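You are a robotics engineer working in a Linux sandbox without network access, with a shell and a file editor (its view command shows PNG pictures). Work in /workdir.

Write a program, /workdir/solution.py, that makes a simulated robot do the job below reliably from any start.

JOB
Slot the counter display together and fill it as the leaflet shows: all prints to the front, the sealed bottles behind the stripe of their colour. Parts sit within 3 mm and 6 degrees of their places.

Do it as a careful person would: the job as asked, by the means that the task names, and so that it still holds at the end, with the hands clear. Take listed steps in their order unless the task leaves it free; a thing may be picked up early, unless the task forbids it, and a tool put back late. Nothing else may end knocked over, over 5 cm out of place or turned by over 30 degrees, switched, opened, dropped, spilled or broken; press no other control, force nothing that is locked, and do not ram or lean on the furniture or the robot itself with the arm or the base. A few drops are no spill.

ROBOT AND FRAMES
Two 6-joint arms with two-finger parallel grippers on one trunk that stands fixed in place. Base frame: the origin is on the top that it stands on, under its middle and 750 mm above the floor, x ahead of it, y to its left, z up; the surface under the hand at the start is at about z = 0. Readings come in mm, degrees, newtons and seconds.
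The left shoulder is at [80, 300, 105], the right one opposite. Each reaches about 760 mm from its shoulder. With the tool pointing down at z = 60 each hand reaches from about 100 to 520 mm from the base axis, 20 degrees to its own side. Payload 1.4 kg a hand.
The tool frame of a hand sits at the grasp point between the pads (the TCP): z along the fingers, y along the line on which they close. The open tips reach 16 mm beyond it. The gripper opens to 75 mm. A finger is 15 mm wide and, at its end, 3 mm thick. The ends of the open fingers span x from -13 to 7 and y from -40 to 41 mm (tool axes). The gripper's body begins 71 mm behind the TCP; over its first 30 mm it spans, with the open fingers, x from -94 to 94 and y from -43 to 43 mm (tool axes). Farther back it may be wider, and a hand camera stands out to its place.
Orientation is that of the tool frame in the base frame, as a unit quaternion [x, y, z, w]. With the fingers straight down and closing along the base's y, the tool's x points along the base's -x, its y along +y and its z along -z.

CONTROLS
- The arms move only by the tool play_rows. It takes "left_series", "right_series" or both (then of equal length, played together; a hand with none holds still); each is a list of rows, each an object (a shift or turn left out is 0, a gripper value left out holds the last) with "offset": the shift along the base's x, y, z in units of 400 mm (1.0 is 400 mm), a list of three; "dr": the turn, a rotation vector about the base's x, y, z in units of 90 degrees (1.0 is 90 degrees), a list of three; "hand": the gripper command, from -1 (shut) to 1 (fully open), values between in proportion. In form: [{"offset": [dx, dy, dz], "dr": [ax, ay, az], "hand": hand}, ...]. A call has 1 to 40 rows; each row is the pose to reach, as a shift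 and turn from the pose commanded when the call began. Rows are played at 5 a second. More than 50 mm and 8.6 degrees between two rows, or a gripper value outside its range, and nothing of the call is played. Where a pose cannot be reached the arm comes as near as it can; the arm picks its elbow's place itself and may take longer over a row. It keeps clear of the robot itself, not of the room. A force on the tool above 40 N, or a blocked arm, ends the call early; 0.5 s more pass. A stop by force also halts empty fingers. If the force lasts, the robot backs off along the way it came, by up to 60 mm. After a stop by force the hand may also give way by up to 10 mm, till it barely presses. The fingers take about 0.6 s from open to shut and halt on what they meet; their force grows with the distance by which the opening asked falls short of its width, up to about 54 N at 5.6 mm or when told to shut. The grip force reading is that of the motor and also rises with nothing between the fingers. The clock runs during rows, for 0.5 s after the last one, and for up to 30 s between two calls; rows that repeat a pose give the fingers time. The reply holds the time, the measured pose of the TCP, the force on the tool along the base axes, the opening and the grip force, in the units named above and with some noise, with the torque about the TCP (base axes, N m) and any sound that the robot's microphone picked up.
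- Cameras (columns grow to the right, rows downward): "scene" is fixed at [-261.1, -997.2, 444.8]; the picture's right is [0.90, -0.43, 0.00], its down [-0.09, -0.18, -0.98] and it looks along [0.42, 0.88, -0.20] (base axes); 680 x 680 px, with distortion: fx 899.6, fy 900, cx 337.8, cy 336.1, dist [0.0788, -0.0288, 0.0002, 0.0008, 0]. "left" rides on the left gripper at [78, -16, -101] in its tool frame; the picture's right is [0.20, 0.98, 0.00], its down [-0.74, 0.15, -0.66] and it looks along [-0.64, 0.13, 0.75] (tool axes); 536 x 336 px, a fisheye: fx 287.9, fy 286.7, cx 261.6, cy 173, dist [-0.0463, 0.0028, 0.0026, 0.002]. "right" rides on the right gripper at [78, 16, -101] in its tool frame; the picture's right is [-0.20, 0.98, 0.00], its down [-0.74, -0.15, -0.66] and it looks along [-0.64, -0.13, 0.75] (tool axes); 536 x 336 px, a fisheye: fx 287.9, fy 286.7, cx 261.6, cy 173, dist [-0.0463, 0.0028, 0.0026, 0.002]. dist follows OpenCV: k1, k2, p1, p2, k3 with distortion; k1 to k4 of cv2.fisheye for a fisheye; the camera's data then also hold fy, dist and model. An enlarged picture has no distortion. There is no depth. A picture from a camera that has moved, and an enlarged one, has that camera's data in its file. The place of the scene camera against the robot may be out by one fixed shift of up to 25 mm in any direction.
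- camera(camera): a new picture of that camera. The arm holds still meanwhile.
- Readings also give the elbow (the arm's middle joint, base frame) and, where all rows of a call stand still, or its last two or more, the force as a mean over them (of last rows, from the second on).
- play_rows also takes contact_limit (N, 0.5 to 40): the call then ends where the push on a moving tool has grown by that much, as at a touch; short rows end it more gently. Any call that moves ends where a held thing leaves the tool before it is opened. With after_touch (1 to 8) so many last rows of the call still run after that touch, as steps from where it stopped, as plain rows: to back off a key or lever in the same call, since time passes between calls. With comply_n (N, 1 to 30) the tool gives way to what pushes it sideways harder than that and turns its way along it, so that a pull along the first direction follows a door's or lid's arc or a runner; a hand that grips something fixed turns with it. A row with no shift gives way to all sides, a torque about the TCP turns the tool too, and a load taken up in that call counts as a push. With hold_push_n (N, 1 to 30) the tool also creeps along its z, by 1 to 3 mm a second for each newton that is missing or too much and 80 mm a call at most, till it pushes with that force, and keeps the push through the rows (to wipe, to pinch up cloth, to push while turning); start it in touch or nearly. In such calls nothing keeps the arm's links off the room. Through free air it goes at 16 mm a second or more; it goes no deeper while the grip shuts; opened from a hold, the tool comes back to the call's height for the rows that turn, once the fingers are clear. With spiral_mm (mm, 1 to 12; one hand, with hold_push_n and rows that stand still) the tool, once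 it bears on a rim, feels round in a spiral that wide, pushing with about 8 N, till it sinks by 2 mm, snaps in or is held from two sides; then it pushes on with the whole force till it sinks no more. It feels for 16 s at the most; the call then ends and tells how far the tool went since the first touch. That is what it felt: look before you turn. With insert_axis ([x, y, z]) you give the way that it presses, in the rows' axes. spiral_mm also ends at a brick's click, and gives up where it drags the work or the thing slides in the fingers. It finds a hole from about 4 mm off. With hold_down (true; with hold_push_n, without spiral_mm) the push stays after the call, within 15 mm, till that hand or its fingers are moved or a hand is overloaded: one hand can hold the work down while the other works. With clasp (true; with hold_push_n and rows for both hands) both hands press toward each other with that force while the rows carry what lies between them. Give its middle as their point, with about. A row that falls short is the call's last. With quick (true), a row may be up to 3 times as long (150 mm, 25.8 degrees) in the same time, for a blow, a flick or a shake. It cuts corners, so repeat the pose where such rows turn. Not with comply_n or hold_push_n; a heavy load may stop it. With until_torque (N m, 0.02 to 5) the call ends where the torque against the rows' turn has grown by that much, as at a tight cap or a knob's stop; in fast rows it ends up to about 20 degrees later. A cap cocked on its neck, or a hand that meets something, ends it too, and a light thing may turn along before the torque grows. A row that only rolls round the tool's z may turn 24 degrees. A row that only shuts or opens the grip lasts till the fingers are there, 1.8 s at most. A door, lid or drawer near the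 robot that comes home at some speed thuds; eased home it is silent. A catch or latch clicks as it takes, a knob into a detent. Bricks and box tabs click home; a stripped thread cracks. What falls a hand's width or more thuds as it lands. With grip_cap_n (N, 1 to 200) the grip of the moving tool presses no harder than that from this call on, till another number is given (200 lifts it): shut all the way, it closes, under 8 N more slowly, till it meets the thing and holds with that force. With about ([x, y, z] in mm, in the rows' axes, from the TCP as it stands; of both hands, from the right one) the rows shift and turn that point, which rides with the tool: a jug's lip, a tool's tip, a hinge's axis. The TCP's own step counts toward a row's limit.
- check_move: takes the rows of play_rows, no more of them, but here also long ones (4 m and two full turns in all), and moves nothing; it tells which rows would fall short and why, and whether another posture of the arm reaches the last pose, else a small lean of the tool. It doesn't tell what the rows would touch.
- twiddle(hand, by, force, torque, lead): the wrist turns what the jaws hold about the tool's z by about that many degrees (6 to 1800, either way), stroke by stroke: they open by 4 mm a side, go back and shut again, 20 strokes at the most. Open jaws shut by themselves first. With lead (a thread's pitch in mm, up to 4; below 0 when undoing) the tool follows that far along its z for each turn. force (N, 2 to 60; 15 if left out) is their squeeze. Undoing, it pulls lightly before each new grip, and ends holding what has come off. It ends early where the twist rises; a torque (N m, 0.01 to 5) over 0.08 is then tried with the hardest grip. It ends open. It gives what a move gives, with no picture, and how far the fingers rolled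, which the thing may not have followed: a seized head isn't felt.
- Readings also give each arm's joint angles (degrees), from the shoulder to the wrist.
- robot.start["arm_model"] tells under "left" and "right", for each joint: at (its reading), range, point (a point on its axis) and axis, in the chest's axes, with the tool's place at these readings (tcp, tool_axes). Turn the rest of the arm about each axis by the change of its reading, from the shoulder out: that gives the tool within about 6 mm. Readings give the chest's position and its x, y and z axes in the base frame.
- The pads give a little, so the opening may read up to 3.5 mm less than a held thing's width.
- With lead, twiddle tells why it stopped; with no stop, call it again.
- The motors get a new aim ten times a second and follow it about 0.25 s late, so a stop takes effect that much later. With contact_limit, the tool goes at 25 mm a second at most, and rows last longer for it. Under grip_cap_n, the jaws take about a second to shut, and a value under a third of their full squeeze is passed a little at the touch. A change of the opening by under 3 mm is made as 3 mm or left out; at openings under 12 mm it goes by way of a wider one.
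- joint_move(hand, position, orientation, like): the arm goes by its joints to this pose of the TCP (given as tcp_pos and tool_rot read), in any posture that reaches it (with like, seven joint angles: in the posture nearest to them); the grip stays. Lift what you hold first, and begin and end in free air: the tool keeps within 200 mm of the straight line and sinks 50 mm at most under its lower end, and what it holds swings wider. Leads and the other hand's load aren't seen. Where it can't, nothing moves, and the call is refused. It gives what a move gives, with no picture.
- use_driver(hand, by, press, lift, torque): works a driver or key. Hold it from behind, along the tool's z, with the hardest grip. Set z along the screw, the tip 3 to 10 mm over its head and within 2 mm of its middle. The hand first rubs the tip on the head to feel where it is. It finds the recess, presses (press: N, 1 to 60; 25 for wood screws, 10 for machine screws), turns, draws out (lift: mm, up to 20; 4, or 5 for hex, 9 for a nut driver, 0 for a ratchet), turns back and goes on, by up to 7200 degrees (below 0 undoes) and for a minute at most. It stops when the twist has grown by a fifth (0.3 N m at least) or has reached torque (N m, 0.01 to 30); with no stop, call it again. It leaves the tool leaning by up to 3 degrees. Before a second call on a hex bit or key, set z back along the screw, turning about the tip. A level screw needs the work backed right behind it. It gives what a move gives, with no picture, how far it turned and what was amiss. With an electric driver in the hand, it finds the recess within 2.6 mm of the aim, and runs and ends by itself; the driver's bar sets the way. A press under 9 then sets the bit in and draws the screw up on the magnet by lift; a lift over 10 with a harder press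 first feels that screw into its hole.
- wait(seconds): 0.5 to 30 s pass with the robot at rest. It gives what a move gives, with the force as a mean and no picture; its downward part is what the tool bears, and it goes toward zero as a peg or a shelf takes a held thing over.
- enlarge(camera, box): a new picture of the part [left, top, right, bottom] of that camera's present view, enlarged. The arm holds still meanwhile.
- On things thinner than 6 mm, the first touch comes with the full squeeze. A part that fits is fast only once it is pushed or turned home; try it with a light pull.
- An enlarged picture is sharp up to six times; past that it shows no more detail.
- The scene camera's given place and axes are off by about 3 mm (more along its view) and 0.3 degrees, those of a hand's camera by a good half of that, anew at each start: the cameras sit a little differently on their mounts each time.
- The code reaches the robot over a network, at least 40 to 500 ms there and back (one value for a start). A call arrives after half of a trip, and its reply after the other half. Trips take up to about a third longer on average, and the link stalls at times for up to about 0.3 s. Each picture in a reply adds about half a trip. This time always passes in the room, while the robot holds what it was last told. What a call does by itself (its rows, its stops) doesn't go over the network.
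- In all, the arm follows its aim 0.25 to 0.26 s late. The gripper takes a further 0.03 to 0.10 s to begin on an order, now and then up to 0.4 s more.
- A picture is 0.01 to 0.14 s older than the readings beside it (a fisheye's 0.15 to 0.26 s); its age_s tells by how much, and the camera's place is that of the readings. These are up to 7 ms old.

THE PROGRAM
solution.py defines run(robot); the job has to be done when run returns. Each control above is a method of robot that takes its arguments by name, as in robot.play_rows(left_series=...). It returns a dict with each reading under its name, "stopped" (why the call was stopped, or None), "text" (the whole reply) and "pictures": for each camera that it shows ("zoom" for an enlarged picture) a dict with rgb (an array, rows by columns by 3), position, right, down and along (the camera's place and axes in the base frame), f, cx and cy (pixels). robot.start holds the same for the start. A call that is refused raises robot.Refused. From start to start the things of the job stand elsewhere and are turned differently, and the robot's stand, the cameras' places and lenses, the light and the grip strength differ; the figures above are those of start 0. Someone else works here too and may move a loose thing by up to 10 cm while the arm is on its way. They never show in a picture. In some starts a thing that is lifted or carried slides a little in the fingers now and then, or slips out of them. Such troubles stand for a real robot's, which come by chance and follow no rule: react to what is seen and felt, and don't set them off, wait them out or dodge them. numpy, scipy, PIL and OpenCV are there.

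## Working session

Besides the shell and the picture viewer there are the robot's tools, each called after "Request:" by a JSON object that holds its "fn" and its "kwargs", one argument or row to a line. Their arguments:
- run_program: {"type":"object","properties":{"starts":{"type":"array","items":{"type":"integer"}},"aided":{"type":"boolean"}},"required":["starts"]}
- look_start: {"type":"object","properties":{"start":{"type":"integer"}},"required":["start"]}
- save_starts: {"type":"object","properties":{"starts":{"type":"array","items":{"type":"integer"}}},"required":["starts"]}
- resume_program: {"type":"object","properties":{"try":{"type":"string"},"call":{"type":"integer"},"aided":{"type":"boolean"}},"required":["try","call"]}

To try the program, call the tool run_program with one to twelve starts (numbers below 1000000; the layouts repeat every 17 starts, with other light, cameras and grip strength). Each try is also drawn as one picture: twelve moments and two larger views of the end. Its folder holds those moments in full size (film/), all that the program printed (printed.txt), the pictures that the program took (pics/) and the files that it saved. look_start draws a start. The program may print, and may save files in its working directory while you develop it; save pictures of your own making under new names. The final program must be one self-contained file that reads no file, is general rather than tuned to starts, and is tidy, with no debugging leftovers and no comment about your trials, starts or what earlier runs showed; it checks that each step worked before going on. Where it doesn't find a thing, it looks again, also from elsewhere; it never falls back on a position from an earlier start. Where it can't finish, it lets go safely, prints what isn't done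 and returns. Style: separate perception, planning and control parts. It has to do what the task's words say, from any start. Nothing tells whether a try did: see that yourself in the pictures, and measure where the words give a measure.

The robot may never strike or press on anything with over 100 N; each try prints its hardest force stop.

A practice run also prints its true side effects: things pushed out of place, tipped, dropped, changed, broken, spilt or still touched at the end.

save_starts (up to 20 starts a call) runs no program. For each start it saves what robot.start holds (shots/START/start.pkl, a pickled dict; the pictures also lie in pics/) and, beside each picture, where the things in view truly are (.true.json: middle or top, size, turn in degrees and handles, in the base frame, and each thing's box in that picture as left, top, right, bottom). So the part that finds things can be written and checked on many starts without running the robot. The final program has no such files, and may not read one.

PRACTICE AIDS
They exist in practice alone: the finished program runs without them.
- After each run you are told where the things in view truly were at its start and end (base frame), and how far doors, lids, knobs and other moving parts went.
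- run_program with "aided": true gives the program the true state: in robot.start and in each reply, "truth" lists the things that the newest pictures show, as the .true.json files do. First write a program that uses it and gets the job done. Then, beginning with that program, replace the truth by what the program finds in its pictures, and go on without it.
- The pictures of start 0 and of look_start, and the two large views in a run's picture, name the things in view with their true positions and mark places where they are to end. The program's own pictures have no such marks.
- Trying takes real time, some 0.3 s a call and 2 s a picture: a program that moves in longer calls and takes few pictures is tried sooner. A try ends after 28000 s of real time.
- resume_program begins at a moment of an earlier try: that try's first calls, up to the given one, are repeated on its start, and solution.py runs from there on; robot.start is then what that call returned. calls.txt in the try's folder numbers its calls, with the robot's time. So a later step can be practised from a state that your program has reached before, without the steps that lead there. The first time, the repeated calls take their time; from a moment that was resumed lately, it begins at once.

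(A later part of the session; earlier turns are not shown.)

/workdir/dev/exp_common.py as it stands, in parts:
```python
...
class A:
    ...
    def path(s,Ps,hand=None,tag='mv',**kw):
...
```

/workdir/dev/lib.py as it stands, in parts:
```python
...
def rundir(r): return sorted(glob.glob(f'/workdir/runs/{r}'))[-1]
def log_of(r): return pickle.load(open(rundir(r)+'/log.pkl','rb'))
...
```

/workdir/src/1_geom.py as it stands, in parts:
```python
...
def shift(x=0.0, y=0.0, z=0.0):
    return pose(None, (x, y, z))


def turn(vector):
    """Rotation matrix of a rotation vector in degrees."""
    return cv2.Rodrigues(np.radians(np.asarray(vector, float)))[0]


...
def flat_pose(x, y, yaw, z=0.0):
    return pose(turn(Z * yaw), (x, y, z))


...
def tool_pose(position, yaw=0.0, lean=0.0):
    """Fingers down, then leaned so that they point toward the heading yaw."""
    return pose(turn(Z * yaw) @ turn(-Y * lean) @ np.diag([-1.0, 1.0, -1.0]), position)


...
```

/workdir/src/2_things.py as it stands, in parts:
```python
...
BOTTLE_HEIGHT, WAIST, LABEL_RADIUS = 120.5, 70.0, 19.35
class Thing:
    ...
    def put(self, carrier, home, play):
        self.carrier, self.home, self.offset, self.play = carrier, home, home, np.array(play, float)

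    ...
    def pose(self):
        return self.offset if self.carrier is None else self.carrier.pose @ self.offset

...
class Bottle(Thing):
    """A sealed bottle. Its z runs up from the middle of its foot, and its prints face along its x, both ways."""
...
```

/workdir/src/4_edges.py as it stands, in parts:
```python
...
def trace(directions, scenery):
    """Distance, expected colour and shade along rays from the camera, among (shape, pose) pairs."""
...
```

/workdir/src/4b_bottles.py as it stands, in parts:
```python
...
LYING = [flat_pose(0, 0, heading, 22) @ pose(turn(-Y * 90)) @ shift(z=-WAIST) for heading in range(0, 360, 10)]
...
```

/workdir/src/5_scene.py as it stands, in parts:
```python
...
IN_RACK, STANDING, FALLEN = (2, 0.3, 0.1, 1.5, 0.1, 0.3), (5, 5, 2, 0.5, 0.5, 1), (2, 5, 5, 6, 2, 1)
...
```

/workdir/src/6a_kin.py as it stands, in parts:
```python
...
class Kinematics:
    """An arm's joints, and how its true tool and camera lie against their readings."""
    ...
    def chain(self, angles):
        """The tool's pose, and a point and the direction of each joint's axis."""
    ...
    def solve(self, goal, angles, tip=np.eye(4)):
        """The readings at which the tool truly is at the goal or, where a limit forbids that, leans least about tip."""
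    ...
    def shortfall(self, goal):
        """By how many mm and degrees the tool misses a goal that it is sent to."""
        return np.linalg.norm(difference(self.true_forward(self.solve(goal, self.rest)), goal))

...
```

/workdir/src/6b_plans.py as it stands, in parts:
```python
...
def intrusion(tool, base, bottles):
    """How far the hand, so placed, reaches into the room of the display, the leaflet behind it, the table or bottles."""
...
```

```bash
cd /workdir && for s in 49 54; do echo == $s; n=$(grep -n "TROUBLE" runs/028_start$s/trace.txt | head -1 | cut -d: -f1); awk -v n=$n 'NR>n-230 && NR<n+75' runs/028_start$s/trace.txt | grep -E 'STEP|GATE|TROUBLE|    at|SITS' | cut -c1-200 | tail -42; done
```

```text
== 49
  GATE ld 8 calls 10
    at [ 0.   0.2  0.8  0.  -0.1  0.4] rot [-0.1  0.2 -0.2] hand [-4.7 -1.  44.1  0.2 -9.8  0.1] F [ 2.8 -1.6  7.6]
  SITS ld True
STEP 5 fit the left short divider call 117 t 219.6
    at [-1.1 -2.6 69.6 -1.1 -2.9 68.1] rot [ 0.4  1.  -0.2] hand [-26.   -0.9  44.1   0.3 -14.4   0.1] F [ 1.3 -2.1  2.2]
    at [-1.5  0.6 61.9 -1.5  0.1 61.3] rot [-0.1  0.4 -0.3] hand [-26.   -1.   44.    0.2 -14.4   0.1] F [ 1.5 -1.2  1.9]
    at [-0.5 -0.3 53.2 -0.5  0.2 52.9] rot [-0.2  0.2  0.3] hand [-26.   -1.   43.9   0.2 -14.4   0.1] F [-1.5  2.2 -1.4]
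    at [-0.1 -0.9 40.4 -0.1 -1.1 40.7] rot [ 0.1 -0.3 -0.2] hand [-26.   -1.   43.9   0.2 -14.4   0.1] F [0.7 0.1 1.8]
  GATE lsd 50 calls 5
    at [-1.  -0.3 27.6 -1.  -0.2 26.7] rot [-0.   0.6  0.1] hand [-25.9  -1.   43.9   0.3 -14.4   0.1] F [ 0.6 -1.5 -1. ]
    at [10.  -0.8 23.2  9.9 -0.4 26.4] rot [ 0.5 -2.2  0.3] hand [-25.9  -1.   44.    0.3 -14.4   0.1] F [ 2.5 -0.1  6.4]
    at [-1.9 -0.3 27.9 -1.9 -0.5 27.5] rot [-0.5  0.3 -0.2] hand [-25.9  -1.   44.    0.3 -14.4   0.1] F [ 0.6 -1.4 -1.8]
    at [ 8.3 -0.9 23.1  8.2 -0.2 26.4] rot [ 0.3 -2.3  0.4] hand [-25.9  -1.   44.    0.3 -14.4   0.1] F [ 1.3 -0.4  7.8]
    at [-0.9 -0.4 28.6 -0.9 -0.8 28.7] rot [-0.  -0.1 -0.3] hand [-25.9  -1.   44.    0.3 -14.4   0.1] F [-1.4  0.6 -0.7]
    at [-0.9 -0.5 28.5 -0.9 -0.8 28.7] rot [-0.1 -0.1 -0.2] hand [-25.9  -1.   44.    0.3 -14.4   0.1] F [1.1 0.3 0.7]
    at [-1.1 -0.5 28.6 -1.1 -0.8 28.7] rot [-0.1 -0.  -0.2] hand [-26.   -1.   43.9   0.3 -14.4   0.1] F [-1.8  0.4 -1.7]
    at [-1.1 -0.5 28.8 -1.1 -0.8 28.8] rot [-0.1 -0.  -0.2] hand [-26.   -1.   43.9   0.3 -14.4   0.1] F [-1.7  1.3 -2. ]
    at [-1.1 -0.5 28.7 -1.1 -0.7 28.8] rot [-0.  -0.1 -0.1] hand [-25.9  -1.   44.    0.3 -14.4   0.1] F [-0.1 -0.1 -1.4]
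    at [ 3.  -0.7 23.1  3.  -0.7 24.8] rot [ 0.1 -1.1  0. ] hand [-25.9  -1.   44.    0.3 -14.4   0.1] F [0.4 0.  9. ]
    at [-1.3 -0.2 28.3 -1.3 -0.8 27.3] rot [-0.2  0.6 -0.4] hand [-26.   -1.   43.9   0.3 -14.4   0.1] F [-4.  0. -3.]
    at [ 4.4 -0.7 23.6  4.3 -0.4 26.5] rot [ 0.4 -2.   0.2] hand [-25.9  -1.   44.    0.3 -14.4   0.1] F [3.1 0.2 8.9]
    at [-2.1  0.3 27.5 -2.1 -0.5 26.6] rot [-0.2  0.6 -0.5] hand [-26.   -1.   43.9   0.3 -14.4   0.1] F [-2.7 -0.3 -1.6]
    at [ 8.6 -0.4 23.1  8.5 -0.3 26.2] rot [ 0.6 -2.1  0.1] hand [-25.9  -1.   44.    0.3 -14.4   0.1] F [2.3 0.3 8.8]
    at [-2.   0.6 27.6 -2.   0.2 27.1] rot [-0.1  0.4 -0.3] hand [-26.   -1.   43.9   0.2 -14.4   0.1] F [ 0.8 -1.4 -1. ]
    at [ 8.5 -0.6 23.1  8.4 -0.4 26.4] rot [ 0.4 -2.2  0.2] hand [-25.9  -1.   44.    0.3 -14.4   0.1] F [1.5 1.6 8.4]
  TROUBLE 173 Trouble('it does not enter its slot')
STEP 5 fit the left short divider call 173 t 294.5
    at [-0.4 -0.6 68.3 -0.4 -1.2 68. ] rot [ 0.4  0.2 -0.4] hand [-25.9  -0.9  44.1   0.3 -14.4   0.1] F [ 2.4 -1.8  1.6]
    at [ 0.1  0.2 62.8  0.1  0.1 63. ] rot [-0.3 -0.2 -0.1] hand [-26.   -1.   43.9   0.2 -14.4   0.1] F [ 1.7 -2.   1.5]
    at [ 0.1  0.1 53.6  0.1 -0.5 53.4] rot [-0.   0.1 -0.4] hand [-26.   -1.   43.9   0.2 -14.4   0.1] F [-1.4 -0.1  0.1]
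    at [ 1.2 -0.6 41.1  1.2 -0.6 41.3] rot [-0.  -0.2  0.1] hand [-26.   -1.   43.9   0.2 -14.4   0.1] F [-0.2  0.6  2.9]
  GATE lsd 50 calls 5
    at [-0.1 -0.3 28.2 -0.1 -0.3 27.8] rot [0.2 0.2 0. ] hand [-26.   -1.   43.9   0.3 -14.4   0.1] F [2.2 0.  2.1]
    at [ 0.6 -0.1 17.3  0.6 -0.  17.5] rot [ 0.2 -0.2  0. ] hand [-25.9  -1.   43.9   0.3 -14.4   0.1] F [0.2 0.4 2.4]
  GATE lsd 25 calls 5
    at [ 0.1 -0.3 11.6  0.1 -0.7 11.7] rot [ 0.1 -0.1 -0.2] hand [-25.9  -1.   44.    0.3 -14.4   0.1] F [-0.2 -0.5  0.7]
    at [ 0.3 -0.   0.2  0.3 -0.3  0.1] rot [ 0.1  0.1 -0.2] hand [-25.9  -1.   43.9   0.2 -14.4   0.1] F [-0.9 -1.5  2.9]
  GATE lsd 8 calls 4
    at [ 0.5  0.   0.1  0.5 -0.3  0.1] rot [ 0.1 -0.  -0.2] hand [-26.   -1.   43.9   0.2 -14.4   0.1] F [ 1.5 -0.2  8. ]
  SITS lsd True
STEP 6 fit the right short divider call 197 t 321.7
    at [ 0.1 -1.8 68.6  0.1 -2.2 68.7] rot [ 0.  -0.  -0.2] hand [-25.4  -0.9  44.1   0.3 -14.3   0.1] F [ 1.6 -1.4  2.4]
== 54
  GATE ld 8 calls 10
    at [1.2 0.  4.1 1.2 0.3 4.6] rot [ 0.  -0.3  0.1] hand [-5.  -0.1 42.2  0.2 -9.3  0. ] F [ 1.7  0.1 11. ]
    at [1.  0.3 4.1 1.  0.5 4.8] rot [ 0.2 -0.3  0.1] hand [-5.  -0.1 42.2  0.2 -9.3  0. ] F [ 1.5 -1.8 12.6]
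    at [0.9 0.4 4.4 0.9 0.7 4.7] rot [ 0.2 -0.2  0.1] hand [-5.  -0.1 42.2  0.2 -9.3  0. ] F [ 1.  -1.7 15.6]
  SITS ld True
STEP 5 fit the left short divider call 135 t 233.7
    at [-0.8 -1.6 67.4 -0.8 -1.7 66. ] rot [ 0.   1.  -0.1] hand [-25.8  -0.1  43.7   0.2 -14.3   0. ] F [ 5.2 -0.8  3.3]
    at [-0.5  0.8 61.3 -0.5  0.5 60.5] rot [-0.4  0.5 -0.2] hand [-25.7  -0.2  43.5   0.2 -14.4   0.1] F [-0.1  0.  -4.7]
    at [-0.9  0.4 52.9 -0.9  0.5 52.4] rot [-0.1  0.3  0.1] hand [-25.7  -0.2  43.4   0.2 -14.4   0. ] F [ 0.4  0.9 -1.1]
    at [-0.6 -0.4 39.4 -0.6 -0.5 39.5] rot [-0.  -0.1 -0.1] hand [-25.7  -0.3  43.5   0.2 -14.4   0.1] F [2.7 0.4 0.8]
  GATE lsd 50 calls 6
    at [-0.9  0.2 28.6 -0.9  0.4 28.6] rot [-0.  -0.   0.1] hand [-25.7  -0.2  43.5   0.2 -14.4   0.1] F [-2.2  0.2 -1.9]
    at [ 8.6 -0.8 22.7  8.5 -0.1 26.4] rot [ 0.5 -2.5  0.5] hand [-25.7  -0.2  43.4   0.2 -14.4   0.1] F [ 0.8 -1.2  6.2]
    at [-0.5  0.8 28.8 -0.5  0.9 28.6] rot [-0.7  0.1  0. ] hand [-25.7  -0.2  43.5   0.2 -14.3   0.1] F [ 2.9 -1.8  1.2]
    at [ 0.4  0.1 23.8  0.4  0.5 24.5] rot [ 0.  -0.5  0.3] hand [-25.7  -0.2  43.4   0.3 -14.4   0.1] F [ 2.   1.4 11.1]
    at [-0.5 -0.2 27.9 -0.5 -0.4 27.7] rot [-0.4  0.2 -0.2] hand [-25.7  -0.2  43.5   0.3 -14.4   0.1] F [-0.9  0.8 -0.4]
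    at [ 8.3 -1.2 23.   8.3 -0.6 26.1] rot [ 0.1 -2.1  0.4] hand [-25.7  -0.2  43.4   0.2 -14.5   0.1] F [4.4 1.3 8.1]
    at [-1.9  0.4 27.3 -1.9 -0.  27. ] rot [-0.6  0.2 -0.3] hand [-25.7  -0.2  43.5   0.3 -14.4   0.1] F [ 0.2  0.4 -2.1]
    at [ 4.3 -0.4 23.5  4.2 -0.2 26. ] rot [ 0.3 -1.7  0.2] hand [-25.7  -0.2  43.5   0.2 -14.4   0.1] F [0.7 1.7 8.1]
    at [-0.9  0.5 28.1 -0.9  0.5 28.1] rot [-0.5  0.  -0.1] hand [-25.7  -0.2  43.5   0.2 -14.4   0.1] F [-2.5  1.1 -2.4]
    at [ 8.7 -0.9 23.   8.6 -0.3 26.7] rot [ 0.3 -2.5  0.4] hand [-25.7  -0.2  43.5   0.2 -14.4   0.1] F [1.6 0.8 6.2]
    at [-0.9 -0.7 28.5 -0.9 -0.6 28.7] rot [-0.1 -0.2  0. ] hand [-25.7  -0.2  43.6   0.2 -14.4   0.1] F [ 0.6 -1.   0.9]
    at [-1.2  0.2 28.6 -1.2  0.7 28.7] rot [-0.1 -0.1  0.3] hand [-25.7  -0.2  43.5   0.2 -14.4   0.1] F [-1.2 -0.7 -1.9]
    at [ 2.6 -0.8 22.8  2.6 -0.3 24.6] rot [-0.3 -1.2  0.4] hand [-25.7  -0.2  43.5   0.2 -14.4   0.1] F [0.9 0.4 8.7]
  TROUBLE 192 Trouble('it does not enter its slot')
STEP 5 fit the left short divider call 192 t 306.2
    at [-0.4 -0.3 66.9 -0.4 -0.1 67.2] rot [-0.2 -0.2  0.2] hand [-25.7  -0.   43.7   0.3 -14.4   0. ] F [ 2.7 -1.2  2.5]
    at [-1.2 -0.1 62.2 -1.2 -0.  62. ] rot [-0.2  0.1  0. ] hand [-25.7  -0.2  43.5   0.2 -14.4   0. ] F [-2.6  1.6 -1.3]
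    at [ 0.4 -0.3 53.8  0.4 -0.3 54.1] rot [-0.3 -0.2  0. ] hand [-25.7  -0.2  43.5   0.2 -14.4   0. ] F [3.2 0.2 1.8]
    at [ 2.  -0.1 42.3  2.   0.6 42.8] rot [-0.1 -0.3  0.4] hand [-25.7  -0.2  43.5   0.2 -14.4   0.1] F [0.3 0.4 1.3]
  GATE lsd 50 calls 4
    at [-0.1  0.4 29.2 -0.1  1.  29.3] rot [ 0.2 -0.1  0.4] hand [-25.7  -0.2  43.5   0.2 -14.4   0.1] F [-0.5  1.5  1.3]
    at [-0.1 -0.4 28.7 -0.1 -0.3 28.7] rot [ 0. -0.  0.] hand [-25.7  -0.2  43.5   0.2 -14.4   0.1] F [-1.6 -0.6  1. ]
    at [ 2.8 -0.6 23.   2.8 -0.3 24.4] rot [ 0.1 -0.9  0.2] hand [-25.7  -0.2  43.5   0.2 -14.4   0.1] F [-0.3  0.   9. ]
    at [-1.1  0.  28.1 -1.1  0.3 28. ] rot [-0.2  0.1  0.2] hand [-25.7  -0.2  43.6   0.2 -14.4   0.1] F [-2.2 -0.8 -1.6]
    at [ 1.4 -0.2 19.1  1.4  0.1 19.7] rot [ 0.  -0.4  0.1] hand [-25.7  -0.2  43.5   0.3 -14.4   0.1] F [0.6 2.6 3.1]
  GATE lsd 25 calls 12
    at [-0.5 -0.1 10.4 -0.5 -0.4 10.3] rot [ 0.1  0.1 -0.2] hand [-25.6  -0.3  43.5   0.2 -14.4   0.1] F [ 0.6  0.1 -0.6]
    at [1.2 0.3 0.3 1.2 0.7 0.2] rot [-0.2  0.   0.3] hand [-25.6  -0.3  43.4   0.2 -14.4   0.1] F [-1.  -1.9  1.6]
  GATE lsd 8 calls 6
    at [ 1.2  0.3 -0.1  1.2  0.2  0.3] rot [ 0.  -0.3 -0. ] hand [-25.7  -0.3  43.5   0.2 -14.4   0.1] F [2.1 1.4 5.9]
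  SITS lsd True
```

```bash
cd /workdir && grep -h "GATE" runs/02[5678]_start*/trace.txt | awk '{k=$2" "$3; n[k]++; s[k]=s[k]" "$5} END{for(k in n) print k, n[k], ":", s[k]}' | sort | cut -c1-330; cat dev/ev.py; python3 dev/ev.py 028_start49 120 200 long | head -50
```

```text
fb 40 35 :  21 4 6 5 10 15 7 4 5 9 12 6 7 6 5 6 6 4 4 4 4 8 6 5 4 12 6 8 6 4 5 4 8 6 6
lb 42 66 :  5 6 5 4 6 4 6 5 7 6 5 5 4 4 5 7 6 5 4 5 6 5 4 4 6 4 8 5 6 5 4 5 5 5 6 4 4 5 8 4 4 5 6 5 6 5 5 5 5 8 5 4 10 5 5 7 5 5 4 8 4 5 8 8 5 5
lb 72 66 :  9 5 6 6 4 11 6 6 9 6 5 7 8 8 5 6 5 5 6 9 14 14 9 8 4 7 9 14 8 8 13 7 4 8 7 8 6 7 5 10 6 10 6 7 5 7 6 9 8 16 4 5 5 8 11 8 6 6 12 4 5 7 5 8 7 12
ld 8 35 :  5 7 6 9 9 14 6 6 6 9 8 4 10 16 8 5 6 10 5 5 5 12 5 6 6 9 10 9 5 8 9 10 14 5 10
lsb 40 35 :  6 8 7 4 4 6 10 6 5 5 6 9 10 12 4 6 6 5 6 6 6 6 9 5 5 7 6 6 4 10 4 14 12 6 21
lsd 25 35 :  6 5 8 5 11 9 6 30 10 6 4 20 5 6 19 6 8 4 8 20 6 5 12 25 4 8 5 37 6 10 8 12 6 5 6
lsd 50 37 :  5 7 6 5 6 6 6 4 6 5 6 5 6 5 4 4 9 5 6 4 10 4 8 5 5 9 5 5 10 8 4 5 6 4 5 5 4
lsd 8 35 :  4 6 6 4 5 14 5 9 5 47 7 6 4 6 4 4 5 4 12 4 13 5 6 6 11 5 4 5 6 19 5 6 4 5 6
mb 42 69 :  4 4 4 4 4 4 4 5 5 4 5 5 6 11 5 4 5 6 5 4 4 5 5 6 4 5 6 7 4 4 5 4 5 4 4 5 5 6 4 6 6 6 4 5 6 4 4 8 5 6 6 5 4 5 4 5 5 6 4 6 5 8 5 5 6 4 4 4 5
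mb 72 69 :  8 7 6 8 5 7 6 8 9 10 5 8 8 9 5 8 9 8 5 8 7 8 4 5 4 5 5 4 9 8 7 12 8 5 6 12 6 5 7 4 11 8 7 6 5 4 9 5 8 5 8 8 6 8 6 6 6 4 8 7 12 5 6 8 6 8 5 7 6
pt 8 30 :  18 8 4 9 6 5 8 9 6 8 7 5 4 6 6 5 9 7 5 5 5 11 6 5 6 6 9 7 4 9
rb 42 68 :  4 4 4 8 5 4 4 6 4 5 5 6 5 7 5 4 5 6 6 8 4 5 5 5 5 7 5 6 5 5 6 7 6 5 5 5 5 4 5 4 5 4 5 5 8 4 5 5 4 5 8 4 5 6 6 4 5 4 5 4 5 5 5 4 4 4 6 6
rb 72 68 :  8 5 10 7 6 5 5 5 9 7 7 7 6 6 8 6 10 6 5 5 5 5 7 7 7 4 6 8 11 7 12 11 9 6 5 10 7 8 5 8 9 7 6 9 10 7 5 11 10 13 12 4 5 12 4 8 5 6 7 5 4 8 8 6 5 4 4 5
rsb 40 35 :  19 8 22 10 9 6 5 8 5 6 4 6 9 4 10 4 21 6 5 8 20 5 8 8 6 8 8 5 6 12 6 6 21 5 4
rsd 25 37 :  34 6 8 4 4 5 9 5 6 8 5 18 8 6 4 7 6 7 11 4 4 5 6 5 5 5 4 6 4 7 5 4 6 5 4 4 6
rsd 50 37 :  6 13 4 10 5 10 9 6 6 4 6 5 4 6 4 5 6 5 6 6 6 8 4 6 5 5 5 5 9 8 6 4 4 6 8 4 5
rsd 8 35 :  37 6 6 56 5 8 6 6 6 4 4 8 4 6 4 4 11 6 4 4 6 4 6 5 5 8 6 10 5 15 5 5 6 4 4
sign 37 30 :  10 15 6 6 6 17 10 6 28 6 14 6 6 6 13 27 6 6 6 22 14 10 10 6 6 5 6 6 6 6
sign 44 20 :  10 10 9 6 15 41 35 6 17 6 23 20 14 19 13 14 6 42 10 10
sign 47 11 :  6 14 14 22 10 12 30 17 8 10 6
# truth changes per call: ev.py RUN first last [filter]
import sys,pickle,glob,numpy as np
r=sys.argv[1]; a,b=int(sys.argv[2]),int(sys.argv[3]); flt=sys.argv[4] if len(sys.argv)>4 else ''
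L=pickle.load(open(glob.glob('/workdir/runs/'+r)[-1]+'/log.pkl','rb'))
ab=lambda n:''.join(w[0] for w in n.split())
S=[]
for name,n,kw,rep in L:
    if name=='fit' or 'truth' not in rep: continue
    out=[]; used=set()
    for t in rep['truth']:
        if 'centre' not in t or t.get('yaw') is None: continue
        c=np.array(t['centre']); cand=[(np.linalg.norm(s['c']-c),i) for i,s in enumerate(S) if s['name']==t['name'] and i not in used]
        same=sum(u['name']==t['name'] for u in rep['truth'])
        have=sum(s['name']==t['name'] for s in S)
        if not cand or (have<same and min(cand)[0]>5):
            S.append(dict(name=t['name'],c=c,y=t['yaw'],t=t['tilt'])); used.add(len(S)-1); continue
        # exact matches of other entries come first
        others=[np.array(u['centre']) for u in rep['truth'] if u['name']==t['name'] and u is not t]
        cand=[(d+(1000 if d>3 and any(np.linalg.norm(S[i]['c']-o)<3 for o in others) else 0),i) for d,i in cand]
        d,i=min(cand); s=S[i]; used.add(i)
        if np.any(s['c']!=c) or s['y']!=t['yaw'] or s['t']!=t['tilt']:
            if flt in t['name']: out.append('%s%d %s y%g t%g'%(ab(t['name']),i,','.join('%g'%v for v in c),t['yaw'],t['tilt']))
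            s.update(c=c,y=t['yaw'],t=t['tilt'])
    if a<=n<=b and out: print(n,name[:4],'open',rep.get('left_opening'),'|','; '.join(out))
134 play open 2.0 | ld3 293,239,37 y-90 t0
136 play open 2.0 | ld3 289,239,37 y-90 t11
140 play open 2.0 | ld3 298,239,36 y-90 t13
142 play open 2.0 | ld3 289,240,37 y-90 t11
145 play open 2.0 | ld3 298,240,36 y-90 t13
147 play open 2.0 | ld3 294,240,37 y-90 t3
148 play open 2.0 | ld3 297,240,37 y-90 t11
149 play open 2.0 | ld3 297,240,37 y-90 t10
151 play open 2.0 | ld3 297,240,37 y-90 t11
159 play open 2.0 | ld3 298,240,36 y-90 t15
161 play open 2.0 | ld3 289,240,37 y-90 t10
163 play open 2.0 | ld3 294,240,37 y-90 t1
165 play open 2.0 | ld3 289,240,37 y-90 t11
167 play open 2.0 | ld3 298,239,36 y-90 t14
168 enla open None | ld3 298,239,36 y-90 t13
169 play open 2.0 | ld3 289,240,37 y-90 t11
171 play open 2.0 | ld3 298,240,36 y-90 t13
173 play open 2.0 | ld3 297,240,37 y-90 t11
186 play open 2.0 | ld3 294,240,37 y-90 t4
188 play open 2.0 | ld3 293,240,37 y-90 t0
```

```bash
cd /workdir && cat > dev/t65.py <<'E'
# estimated against true lean of the long divider while the short ones go in
import sys; sys.path.insert(0,'/workdir/dev'); from lib import *
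for r in sys.argv[1:]:
    L=log_of(r); T=open(rundir(r)+'/trace.txt').read().split('\n')
    a=[int(l.split('call')[1].split()[0]) for l in T if l.startswith('STEP 5')][0]; b=[int(l.split('call')[1].split()[0]) for l in T if l.startswith('STEP 7')][0]
    tr={};est={}
    for name,n,kw,rep in L:
        if not a<=n<=b: continue
        if name=='fit':
            d={s['name']:s for s in kw['after']}
            if 'long divider' in d:
                s=d['long divider']; est[n]=np.degrees(np.arcsin(s['offset'][0,2]))
        else:
            for t in rep.get('truth',[]):
                if t['name']=='long divider': tr[n]=(t['tilt']*np.sign(t['centre'][0]-293.1))
    print(r,' '.join('%d:%.0f/%.0f'%(n,est[n],tr.get(n,99)) for n in est))
E
python3 dev/t65.py 028_start49 028_start54 028_start50 028_start46 026_start35 026_start36 026_start38; grep -l "GATE [lr]sd 8 calls [3-9][0-9]" runs/02[5678]*/trace.txt;  grep -l "GATE [lr]sd 25 calls [2-9][0-9]" runs/02[5678]*/trace.txt
```

```text
028_start49 117:1/2 128:2/2 130:2/2 133:2/2 135:0/-0 139:-6/-11 141:-1/13 144:-6/-11 146:3/13 150:10/10 152:10/11 154:10/11 156:10/11 158:10/11 160:14/15 162:-5/-10 164:1/1 166:-6/-11 168:-3/13 170:-6/-11 172:1/13 175:10/11 177:10/11 180:10/11 182:10/11 185:10/11 187:3/4 189:3/-0 191:0/-0 193:0/-0 197:0/-0 209:0/-0 211:-0/-0 215:0/-0 218:0/-0 220:0/-0 222:0/-0 224:-0/-0 228:-0/-0 230:-1/-0 232:-0/-0 236:0/-0
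028_start54 135:-1/-0 147:1/-0 150:1/-0 154:1/-0 156:-3/-11 159:-6/-11 161:2/13 165:-0/-11 167:-3/-7 171:-6/-11 173:-2/13 176:-6/-11 178:2/2 181:-6/-11 183:3/12 187:7/11 189:10/11 191:14/15 194:9/11 197:10/11 199:10/11 201:10/11 204:10/11 206:10/11 208:14/16 211:10/11 213:5/6 217:-1/-0 219:4/3 221:4/3 225:1/-0 238:0/-0 240:0/-0 244:0/-0 246:0/-0 249:0/-0 251:1/-0 254:1/-0 256:0/-0 258:-0/-0 262:1/-0
028_start50 120:-0/-0 132:1/-0 134:0/-0 138:1/-0 142:1/-0 144:-2/-3 147:-5/-11 149:0/14 152:-6/-10 155:-6/-11 157:-0/4 161:-6/-11 165:-6/-11 169:-6/-11 171:-1/13 175:-6/-11 177:-6/-11 179:-6/-11 181:-5/-6 184:-1/-2 186:1/-0 188:1/-0 192:1/-0 205:1/-0 208:0/-0 211:0/-0 214:0/-0 216:0/-0 218:1/-0 221:1/-0 223:0/-0 227:-0/-0 231:0/-0 233:1/-0 235:0/-0 239:1/-0
028_start46 120:-1/-0 134:0/-0 137:-0/-0 140:0/-0 142:-0/-0 144:-5/-11 146:-2/14 149:0/11 151:-1/15 155:1/11 157:-0/15 159:-6/-11 161:-3/12 165:-4/-4 167:-6/-6 171:-4/-5 173:-4/-3 175:-4/-3 179:-0/-0 191:-0/-0 193:-0/-0 196:-0/-0 198:-1/-0 201:-1/-0 203:-1/-0 206:-1/-0 208:-0/-0 210:-0/-0 214:-1/-0
026_start35 121:0/-0 134:1/-0 136:1/-0 140:1/-0 142:1/-0 145:1/-0 147:1/-0 149:-2/-3 151:0/-0 153:-0/-0 157:1/-0 168:4/-0 170:4/-0 172:4/-0 174:4/-0 176:4/-0 178:4/-0 180:4/-0 182:4/-0 184:3/-0 188:4/-0
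026_start36 140:-1/-0 154:0/-0 156:1/-0 159:1/-0 161:0/-0 165:1/-0 167:4/3 171:5/4 173:1/0 175:1/0 179:1/0 191:1/0 193:0/0 196:0/0 198:0/0 200:0/0 203:0/0 205:0/-0 209:1/-1 211:2/2 213:2/2 217:1/0
026_start38 114:0/2 128:6/2 130:6/2 132:6/2 134:4/-0 138:4/-0 140:1/-0 142:0/-0 144:1/0 146:1/0 150:1/0 163:0/0 165:1/0 168:1/0 170:0/0 172:-0/-1 175:0/-0 177:2/2 179:4/3 181:0/0 183:0/0 187:1/0
runs/025_start1/trace.txt
runs/025_start15/trace.txt
runs/025_start28/trace.txt
runs/025_start1/trace.txt
runs/025_start25/trace.txt
runs/026_start34/trace.txt
runs/026_start42/trace.txt
runs/028_start46/trace.txt
runs/028_start50/trace.txt
```

```bash
cd /workdir && for r in 028_start53 026_start39 026_start40; do echo == $r; awk '/STEP 14/{f=1} /STEP 15/{f=0} f' runs/$r/trace.txt | grep -E 'STEP|GATE|TROUBLE|    at|SITS' | cut -c1-130 | head -34; done; grep -l "GATE sign 44 calls [3-9][0-9]" runs/02[5678]*/trace.txt
```

```text
== 028_start53
STEP 14 fit the sign call 438 t 724.7
    at [-1.9 20.9 60.  -1.9 21.6 63.1] rot [-0.9 -1.4  0.3] hand [ 43.6  -1.4 162.9 104.8  -0.4 146.3] F [ 0.5  0.6 -0.6]
    at [-0.9 16.4 66.3 -0.9 15.9 65.4] rot [ 0.5  0.4 -0.2] hand [ 43.6  -0.5 162.3 104.9  -0.3 146. ] F [ 0.7 -0.1 -0.2]
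    at [-0.3 14.4 64.4 -0.3 14.4 63.9] rot [ 0.2  0.2 -0. ] hand [ 42.9  -0.9 161.9 104.8  -0.2 146.1] F [0.7 0.9 1. ]
    at [ 1.6  4.  51.6  1.1  4.7 63.1] rot [-0.7 -5.1  0.3] hand [ 43.5  -1.2 162.  104.6  -0.3 146.2] F [-4.6 -6.9 -5. ]
    at [ 3.7  1.9 41.8  2.9  1.7 55.8] rot [-0.9 -6.2 -0.1] hand [ 43.9  -1.5 162.4 104.6  -0.2 146.2] F [-1.8 -4.8 -3.1]
    at [ 2.1  0.5 49.7  1.5  0.8 62.3] rot [-0.6 -5.6  0.1] hand [ 43.5  -1.6 161.3 104.5  -0.2 146.5] F [-0.9 -0.6 -1.9]
    at [ 4.3 -0.6 40.3  3.5 -0.2 54.8] rot [-1.  -6.4  0.1] hand [ 44.1  -2.1 161.1 104.6  -0.2 146.3] F [-2.8 -3.2 -2.4]
    at [ 1.6  0.2 46.1  0.9  0.5 59. ] rot [-0.9 -5.8  0.1] hand [ 44.6  -0.9 160.5 104.5  -0.3 146.3] F [2.5 4.1 1.7]
    at [ 0.8  1.7 45.6  0.2  1.9 58. ] rot [-0.6 -5.6  0.1] hand [ 44.3  -1.5 161.3 104.5  -0.2 146.4] F [2.3 4.9 1.2]
    at [-2.1  4.6 38.7 -2.5  4.6 48.9] rot [ 0.1 -4.5  0. ] hand [ 44.1  -1.4 161.7 104.6  -0.2 146.4] F [ 6.8 10.4  5.8]
    at [ 5.4 -0.9 41.3  4.6 -0.9 55.5] rot [-1.3 -6.3 -0.1] hand [ 43.8  -1.5 160.5 104.6  -0.2 146.4] F [ -6.7 -10.3  -5.7]
    at [ 5.5 -1.1 38.5  4.7 -0.8 53. ] rot [-1.2 -6.4  0.1] hand [ 44.1  -1.5 161.2 104.6  -0.2 146.2] F [-3.2 -4.3 -2.7]
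    at [ 4.4 -1.  45.2  3.6 -0.7 59. ] rot [-1.1 -6.1  0.1] hand [ 44.4  -0.9 160.8 104.6  -0.3 146.1] F [-5.4 -8.4 -3.5]
    at [ 5.2 -1.8 35.5  4.5 -1.7 48.5] rot [-0.8 -5.8  0. ] hand [ 44.2  -1.  161.3 104.6  -0.2 146.3] F [4.3 5.6 3.4]
    at [ 1.9 -0.4 38.7  1.2  0.3 52.1] rot [-1.1 -6.   0.3] hand [ 42.9  -3.1 161.8 104.5  -0.  146.3] F [ 0.3 -0.6 -1.8]
    at [ 3.1 -0.8 24.8  2.4 -0.2 38.5] rot [-1.1 -6.1  0.2] hand [ 43.3  -2.3 162.  104.6  -0.1 146.3] F [3.7 3.4 0.9]
  GATE sign 44 calls 42
    at [ 0.1 -0.6 35.8 -0.6 -0.3 48.9] rot [-0.9 -5.8  0.1] hand [ 43.6  -1.4 160.9 104.6  -0.2 146.4] F [0.6 0.2 2.8]
    at [ 0.3 -0.4 17.3  0.3 -0.4 19.1] rot [ 0.3 -0.8  0. ] hand [ 43.8  -0.6 162.2 104.6  -0.1 146.2] F [4.1 6.7 1.6]
  GATE sign 37 calls 6
    at [-0.7  0.   0.1 -0.7  0.1  0. ] rot [0.5 0.  0. ] hand [ 43.5  -0.8 160.8 104.9  -0.  145.9] F [3.7 4.5 2.7]
  SITS sign True
== 026_start39
STEP 14 fit the sign call 479 t 718.6
    at [ 7.8 20.1 67.5  7.7 21.9 71.9] rot [-0.5 -2.   0.8] hand [  40.5   -2.4  164.4 -106.     2.5 -145.4] F [-1.9 -3.7 -2.3]
    at [ 0.2 14.3 57.9  0.2 14.3 58. ] rot [ 0.1 -0.1  0. ] hand [ 40.7  -2.1 166.  105.8  -2.5 145.4] F [ 0.5  0.1 -3.1]
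    at [ 2.4  5.5 53.1  1.7  5.6 65.9] rot [-0.8 -5.7  0. ] hand [ 40.5  -2.2 164.8 105.6  -2.8 145.5] F [-1.  -0.9 -0.1]
    at [ 2.9  0.6 42.3  2.2  0.5 56. ] rot [-1.1 -6.1 -0.1] hand [ 41.2  -2.1 165.5 105.5  -2.7 145.6] F [ 0.5  0.4 -2.2]
    at [-0.5  2.9 35.3 -1.   2.7 47.1] rot [-0.5 -5.2 -0.1] hand [ 41.2  -1.9 165.8 105.4  -2.7 145.6] F [4.8 4.3 2.5]
    at [ 6.5 -1.4 40.6  5.7 -1.  55.1] rot [-1.  -6.5  0.1] hand [ 40.3  -3.6 165.7 105.5  -2.6 145.7] F [-0.2  0.6 -2.3]
    at [ 3.5  0.1 45.4  2.8  0.4 58.6] rot [-0.8 -5.9  0.1] hand [  39.7   -4.   164.9 -105.4    2.4 -145.8] F [ 0.3  1.1 -1. ]
    at [ 3.3 -1.5 43.7  2.7 -0.8 57. ] rot [-1.  -5.9  0.3] hand [ 41.   -2.3 164.5 105.4  -2.8 145.8] F [2.3 2.8 1.3]
    at [ 3.5 -0.6 44.8  2.8 -0.2 58.1] rot [-0.9 -5.9  0.1] hand [ 40.6  -2.1 164.7 105.5  -2.8 145.5] F [-1.4 -1.1 -3.1]
    at [ 0.7 -0.6 34.4  0.1 -0.  46.4] rot [-0.7 -5.4  0.2] hand [ 40.8  -1.8 165.  105.3  -2.8 145.8] F [4.4 5.3 2.7]
    at [ 1.3  2.5 46.5  0.7  2.9 59.2] rot [-0.6 -5.7  0.2] hand [ 40.5  -2.5 164.4 105.3  -2.8 145.6] F [2.1 0.9 0.9]
    at [ 6.8  0.4 40.4  5.9 -0.  55.4] rot [-1.1 -6.7 -0.3] hand [ 40.9  -2.3 165.6 105.5  -2.6 145.5] F [-1.5 -1.6 -2.8]
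    at [ 5.  -1.3 44.1  4.2 -0.9 58.1] rot [-1.2 -6.2  0.1] hand [ 41.   -2.8 165.  105.5  -2.5 145.5] F [-2.  -1.5 -4.4]
    at [ 2.7 -0.1 43.9  2.1  0.2 57. ] rot [-1.  -5.9  0.1] hand [ 40.8  -2.6 164.8 105.4  -2.5 145.6] F [1.2 3.4 2. ]
    at [ 4.3 -1.  23.7  3.6 -0.8 37.3] rot [-1.2 -6.1  0. ] hand [ 41.6  -1.8 165.4 105.4  -2.6 145.6] F [4.8 5.  1.9]
  GATE sign 44 calls 41
    at [ 2.6 -1.  33.7  1.9 -0.6 47.6] rot [-1.3 -6.2  0.1] hand [ 41.   -2.6 164.4 105.3  -2.6 145.7] F [-4.  -4.8 -3.5]
    at [ 0.7 -0.6 34.6 -0.  -0.1 48. ] rot [-1.  -6.   0.1] hand [ 40.6  -3.2 163.8 105.3  -2.5 145.7] F [0.9 1.3 3.2]
    at [ 0.1 -0.3 35.4  0.1 -0.8 34.5] rot [-0.1  0.4 -0.2] hand [ 39.8  -3.9 164.2 105.3  -2.4 145.9] F [3.1 2.2 1.9]
    at [ 1.1 -0.8 33.8  0.3 -0.5 47.8] rot [-1.  -6.2  0.1] hand [ 40.9  -2.2 164.1 105.2  -2.6 145.6] F [2.2 1.9 2.2]
    at [ 3.6 -0.8 27.   2.8 -1.  41.7] rot [-1.4 -6.5 -0.1] hand [ 40.8  -2.4 164.6 105.2  -2.6 145.6] F [-1.2 -0.4 -1.8]
    at [ 1.9 -0.8 29.1  1.1 -0.8 43.3] rot [-1.2 -6.3 -0.1] hand [ 41.   -2.2 164.6 105.4  -2.4 145.6] F [ 1.1 -0.5 -0.9]
    at [ 1.4 -0.7 31.5  0.7 -0.3 45.1] rot [-1.1 -6.1  0.1] hand [ 41.3  -1.5 163.9 105.2  -2.6 145.7] F [-3.2 -5.  -3.3]
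    at [ 0.6 -0.3 19.5  0.6 -0.5 21.2] rot [-0.4 -0.7 -0.1] hand [ 40.7  -1.7 164.9 105.3  -2.4 145.6] F [ 3.6  5.  -0.5]
  GATE sign 37 calls 27
    at [ 0.7 -0.4 -3.1  0.7 -0.8 -2.6] rot [-0.1 -0.2 -0.2] hand [ 40.2  -2.7 164.7 105.3  -2.3 145.7] F [1.3 0.  4.5]
  SITS sign True
== 026_start40
STEP 14 fit the sign call 390 t 629.7
    at [-0.4 20.4 65.1 -0.4 22.1 67.7] rot [-0.4 -1.2  0.7] hand [  43.4   -0.2  168.6 -104.7    1.8 -146.3] F [2.2 2.2 1.8]
    at [ 1.4 12.7 62.8  1.4 13.4 63.8] rot [ 0.2 -0.4  0.3] hand [ 42.   -0.3 166.7 104.8  -1.8 146.2] F [-1.1 -1.  -2.4]
    at [ 0.1  7.2 47.7 -0.5  7.3 60.8] rot [-0.6 -5.8  0. ] hand [ 43.6  -0.7 168.9 104.8  -1.7 146.1] F [ 7.7 10.   2.9]
    at [ 2.9  4.  48.7  2.2  4.2 62.8] rot [-1.1 -6.3  0. ] hand [ 43.5  -1.3 168.3 104.8  -1.4 146. ] F [-1.6 -2.2 -3. ]
    at [-0.2 -0.  45.9 -0.8  0.4 58.3] rot [-0.8 -5.5  0.1] hand [ 43.3  -0.9 167.2 104.8  -1.5 146.2] F [2.8 4.5 1.8]
    at [ 3.5 -1.1 43.7  2.8 -0.6 57.4] rot [-1.2 -6.1  0.2] hand [ 43.5  -1.  166.8 104.6  -1.8 146. ] F [-4.6 -5.  -4.5]
    at [ 5.   0.5 42.8  4.2  0.3 56.9] rot [-1.1 -6.3 -0.2] hand [ 44.1  -0.3 168.  104.9  -1.7 145.8] F [2.8 4.1 0.5]
    at [ 1.1  1.3 46.7  0.5  1.3 59.3] rot [-0.8 -5.6 -0. ] hand [ 44.2   0.  167.3 104.5  -1.7 146.1] F [-1.5 -2.  -1.4]
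    at [ 1.8  1.3 44.   1.1  1.3 57.1] rot [-0.8 -5.8 -0. ] hand [ 43.8  -1.2 167.  104.7  -1.5 146. ] F [1.6 3.1 2.2]
    at [-2.   4.3 38.9 -2.4  4.  49.2] rot [-0.  -4.6 -0.1] hand [ 43.8   0.2 166.8 104.6  -1.7 145.9] F [-3.5 -4.1 -4.1]
    at [ 3.5  0.8 43.1  2.8  0.7 56.5] rot [-0.9 -5.9 -0.1] hand [ 44.1   0.2 167.9 104.8  -1.5 145.9] F [ 0.  -0.6 -1.4]
    at [ 2.2  0.1 43.2  1.6  0.5 55.9] rot [-0.8 -5.7  0.2] hand [ 43.7  -0.2 167.3 104.6  -1.6 146.1] F [3.1 3.2 2. ]
    at [ 4.  -1.3 44.1  3.2 -0.9 57.8] rot [-1.  -6.1  0.1] hand [ 44.   -0.  166.8 104.6  -1.7 146. ] F [-0.7 -0.1  0.1]
    at [ 3.1 -0.4 25.5  2.4 -0.2 39.2] rot [-1.  -6.1  0. ] hand [ 43.8   0.5 167.1 104.7  -1.6 146. ] F [4.8 5.8 1.4]
  GATE sign 44 calls 35
    at [ 0.6  0.1 32.6 -0.1  0.5 45.7] rot [-1.  -5.8  0.1] hand [ 43.3  -0.2 167.  104.6  -1.5 146.2] F [1.5 3.4 1. ]
    at [ 0.4  0.1 25.6  0.4  0.4 26.1] rot [-0.2 -0.2  0.2] hand [ 41.6   0.6 165.5 104.8  -1.6 146.1] F [3.4 5.8 1.2]
  GATE sign 37 calls 6
    at [-1.2  0.8  1.4 -1.2  0.6  0.6] rot [-0.   0.3 -0.1] hand [ 40.8   1.  164.4 104.8  -1.6 146.2] F [2.1 0.3 4. ]
  SITS sign True
runs/026_start39/trace.txt
runs/026_start40/trace.txt
runs/028_start53/trace.txt
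```

```bash
cd /workdir && cat > dev/t66.py <<'E'
import sys; sys.path.insert(0,'/workdir/dev'); from lib import *
L=log_of('028_start59'); k=Kinematics(L[0][3],'left'); base=flat_pose(293,240,0)
def lying(x,y,h,z=22):
    b=Bottle('mint'); b.put(None,flat_pose(x,y,h,z)@pose(turn(-Y*90))@shift(z=-WAIST),FALLEN); return b
print(LYING[16][:3,2], LYING[0][:3,2])
for x,y,h in ((418,366,160),(428,484,0),(348,439,-68),(305,377,-105),(338,499,180)):
    b=lying(x,y,h+180); print((x,y,h),b.pose[:3,2])
    for lean in (55,-55,65,-65,75,-75,90,-90):
        g=tool_pose((0,0,107),180*(lean>0),lean); t=b.pose@g; q=k.solve(t,k.rest)
        print('  ',lean,'z',t[:3,2],'x',t[:3,0],'short %.1f'%k.shortfall(t),'intr %.1f %.1f'%(intrusion(t,base,[]),intrusion(t@shift(z=-35),base,[])),q.round(),'wrist y %.0f'%k.chain(q)[1][4][1])
E
python3 dev/t66.py
```

```text
[ 0.94 -0.34  0.  ] [-1.  0.  0.]
(418, 366, 160) [-0.94  0.34  0.  ]
   55 z [ 0.54 -0.2  -0.82] x [ 0.77 -0.28  0.57] short 13.3 intr 4.5 0.0 [-36.   7. 138.  21.  56. 116.] wrist y 476
   -55 z [ 0.54 -0.2  -0.82] x [-0.77  0.28 -0.57] short 0.0 intr 4.5 0.0 [-20.   2. 130.  20.  68. -35.] wrist y 411
   65 z [ 0.4  -0.14 -0.91] x [ 0.85 -0.31  0.42] short 14.8 intr 2.9 2.1 [-33.   7. 132.  31.  64. 116.] wrist y 469
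   -65 z [ 0.4  -0.14 -0.91] x [-0.85  0.31 -0.42] short 0.0 intr 2.9 2.1 [-17.   7. 121.  31.  75. -34.] wrist y 400
   75 z [ 0.24 -0.09 -0.97] x [ 0.91 -0.33  0.26] short 17.0 intr 5.6 4.8 [-30.   9. 125.  40.  71. 116.] wrist y 462
   -75 z [ 0.24 -0.09 -0.97] x [-0.91  0.33 -0.26] short 0.0 intr 5.6 4.8 [-14.  14. 112.  42.  82. -33.] wrist y 388
   90 z [ 0.  0. -1.] x [ 0.94 -0.34  0.  ] short 21.4 intr 3.1 3.1 [-25.  14. 115.  53.  80. 116.] wrist y 450
   -90 z [ 0.  0. -1.] x [-0.94  0.34  0.  ] short 0.0 intr 3.1 3.1 [-10.  25.  98.  57.  90. -30.] wrist y 370
(428, 484, 0) [ 1. -0.  0.]
   55 z [-0.57 -0.   -0.82] x [-0.82  0.    0.57] short 28.2 intr 128.6 143.0 [-17.  61.  38.  86. 104. -22.] wrist y 460
   -55 z [-0.57  0.   -0.82] x [ 0.82 -0.   -0.57] short 240.1 intr 128.6 143.0 [ -11.   95.   32.   86.  114. -116.] wrist y 396
   65 z [-0.42 -0.   -0.91] x [-0.91  0.    0.42] short 19.1 intr 101.8 110.3 [-19.  61.  38.  86. 100. -21.] wrist y 473
   -65 z [-0.42  0.   -0.91] x [ 0.91 -0.   -0.42] short 39.3 intr 101.8 110.3 [-29.  50.  56.  86.  92. 116.] wrist y 541
   75 z [-0.26 -0.   -0.97] x [-0.97  0.    0.26] short 10.0 intr 70.8 73.1 [-20.  61.  38.  86.  96. -21.] wrist y 486
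   -75 z [-0.26  0.   -0.97] x [ 0.97 -0.   -0.26] short 36.2 intr 70.8 73.1 [-31.  49.  59.  84.  86. 116.] wrist y 555
   90 z [-0. -0. -1.] x [-1.  0.  0.] short 0.0 intr 42.4 35.4 [-22.  54.  50.  77.  90. -22.] wrist y 499
   -90 z [ 0.  0. -1.] x [ 1. -0.  0.] short 32.6 intr 42.4 35.4 [-34.  39.  78.  66.  78. 116.] wrist y 561
(348, 439, -68) [ 0.37 -0.93  0.  ]
   55 z [-0.21  0.53 -0.82] x [-0.31  0.76  0.57] short 0.0 intr 36.0 35.7 [  3.  31. 103.  62. 121. -61.] wrist y 281
   -55 z [-0.21  0.53 -0.82] x [ 0.31 -0.76 -0.57] short 0.0 intr 36.0 35.7 [ -9.  19. 107.  63. 124. 106.] wrist y 355
   65 z [-0.16  0.39 -0.91] x [-0.34  0.84  0.42] short 0.0 intr 34.2 32.1 [ -0.  25. 106.  58. 113. -66.] wrist y 303
   -65 z [-0.16  0.39 -0.91] x [ 0.34 -0.84 -0.42] short 0.0 intr 34.2 32.1 [-14.  16. 109.  58. 115.  99.] wrist y 386
   75 z [-0.1   0.24 -0.97] x [-0.36  0.9   0.26] short 0.0 intr 33.1 35.7 [ -4.  21. 108.  56. 104. -72.] wrist y 328
   -75 z [-0.1   0.24 -0.97] x [ 0.36 -0.9  -0.26] short 0.0 intr 33.1 35.7 [-19.  14. 111.  55. 105.  93.] wrist y 417
   90 z [-0. -0. -1.] x [-0.37  0.93  0.  ] short 0.0 intr 34.3 22.0 [-11.  16. 111.  54.  90. -79.] wrist y 372
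   -90 z [-0. -0. -1.] x [ 0.37 -0.93  0.  ] short 0.0 intr 34.3 22.0 [-27.  15. 112.  53.  90.  85.] wrist y 463
(305, 377, -105) [-0.26 -0.97  0.  ]
   55 z [ 0.15  0.55 -0.82] x [0.21 0.79 0.57] short 0.0 intr 94.7 75.9 [ 23.   3. 141.  42. 125. -80.] wrist y 199
   -55 z [ 0.15  0.55 -0.82] x [-0.21 -0.79 -0.57] short 0.0 intr 94.7 75.9 [  4.  -8. 137.  43. 124.  77.] wrist y 281
   65 z [ 0.11  0.41 -0.91] x [0.23 0.88 0.42] short 0.0 intr 90.3 68.8 [ 17.  -2. 140.  44. 115. -87.] wrist y 223
   -65 z [ 0.11  0.41 -0.91] x [-0.23 -0.88 -0.42] short 0.0 intr 90.3 68.8 [ -3.  -7. 135.  44. 114.  70.] wrist y 314
   75 z [ 0.07  0.25 -0.97] x [0.25 0.93 0.26] short 0.0 intr 83.7 49.9 [ 11.  -5. 138.  46. 105. -94.] wrist y 251
   -75 z [ 0.07  0.25 -0.97] x [-0.25 -0.93 -0.26] short 0.0 intr 83.7 49.9 [-10.  -5. 132.  46. 104.  64.] wrist y 347
   90 z [-0.  0. -1.] x [0.26 0.97 0.  ] short 0.0 intr 57.0 22.1 [   0.   -5.  134.   52.   90. -105.] wrist y 298
   -90 z [-0. -0. -1.] x [-0.26 -0.97  0.  ] short 0.0 intr 57.0 22.1 [-19.   3. 126.  51.  90.  56.] wrist y 396
(338, 499, 180) [-1.  0.  0.]
   55 z [ 0.57 -0.   -0.82] x [ 0.82 -0.    0.57] short 6.0 intr 0.0 0.0 [-63.   2. 142.  21.  57. 116.] wrist y 547
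   -55 z [ 0.57 -0.   -0.82] x [-0.82  0.   -0.57] short 0.0 intr 0.0 0.0 [-48.  -1. 133.  23.  65. -42.] wrist y 525
   65 z [ 0.42  0.   -0.91] x [ 0.91 -0.    0.42] short 7.9 intr 0.0 0.0 [-59.   3. 136.  31.  65. 116.] wrist y 550
   -65 z [ 0.42 -0.   -0.91] x [-0.91  0.   -0.42] short 0.0 intr 0.0 0.0 [-43.   4. 125.  32.  73. -41.] wrist y 525
   75 z [ 0.26  0.   -0.97] x [ 0.97 -0.    0.26] short 10.6 intr 0.0 0.0 [-56.   5. 130.  40.  73. 116.] wrist y 552
   -75 z [ 0.26 -0.   -0.97] x [-0.97  0.   -0.26] short 0.0 intr 0.0 0.0 [-40.  10. 117.  42.  81. -39.] wrist y 524
   90 z [ 0.  0. -1.] x [ 1. -0.  0.] short 15.6 intr 0.0 0.0 [-51.  10. 120.  51.  83. 116.] wrist y 555
   -90 z [ 0. -0. -1.] x [-1.  0.  0.] short 0.0 intr 0.0 0.0 [-35.  20. 104.  55.  90. -35.] wrist y 522
```

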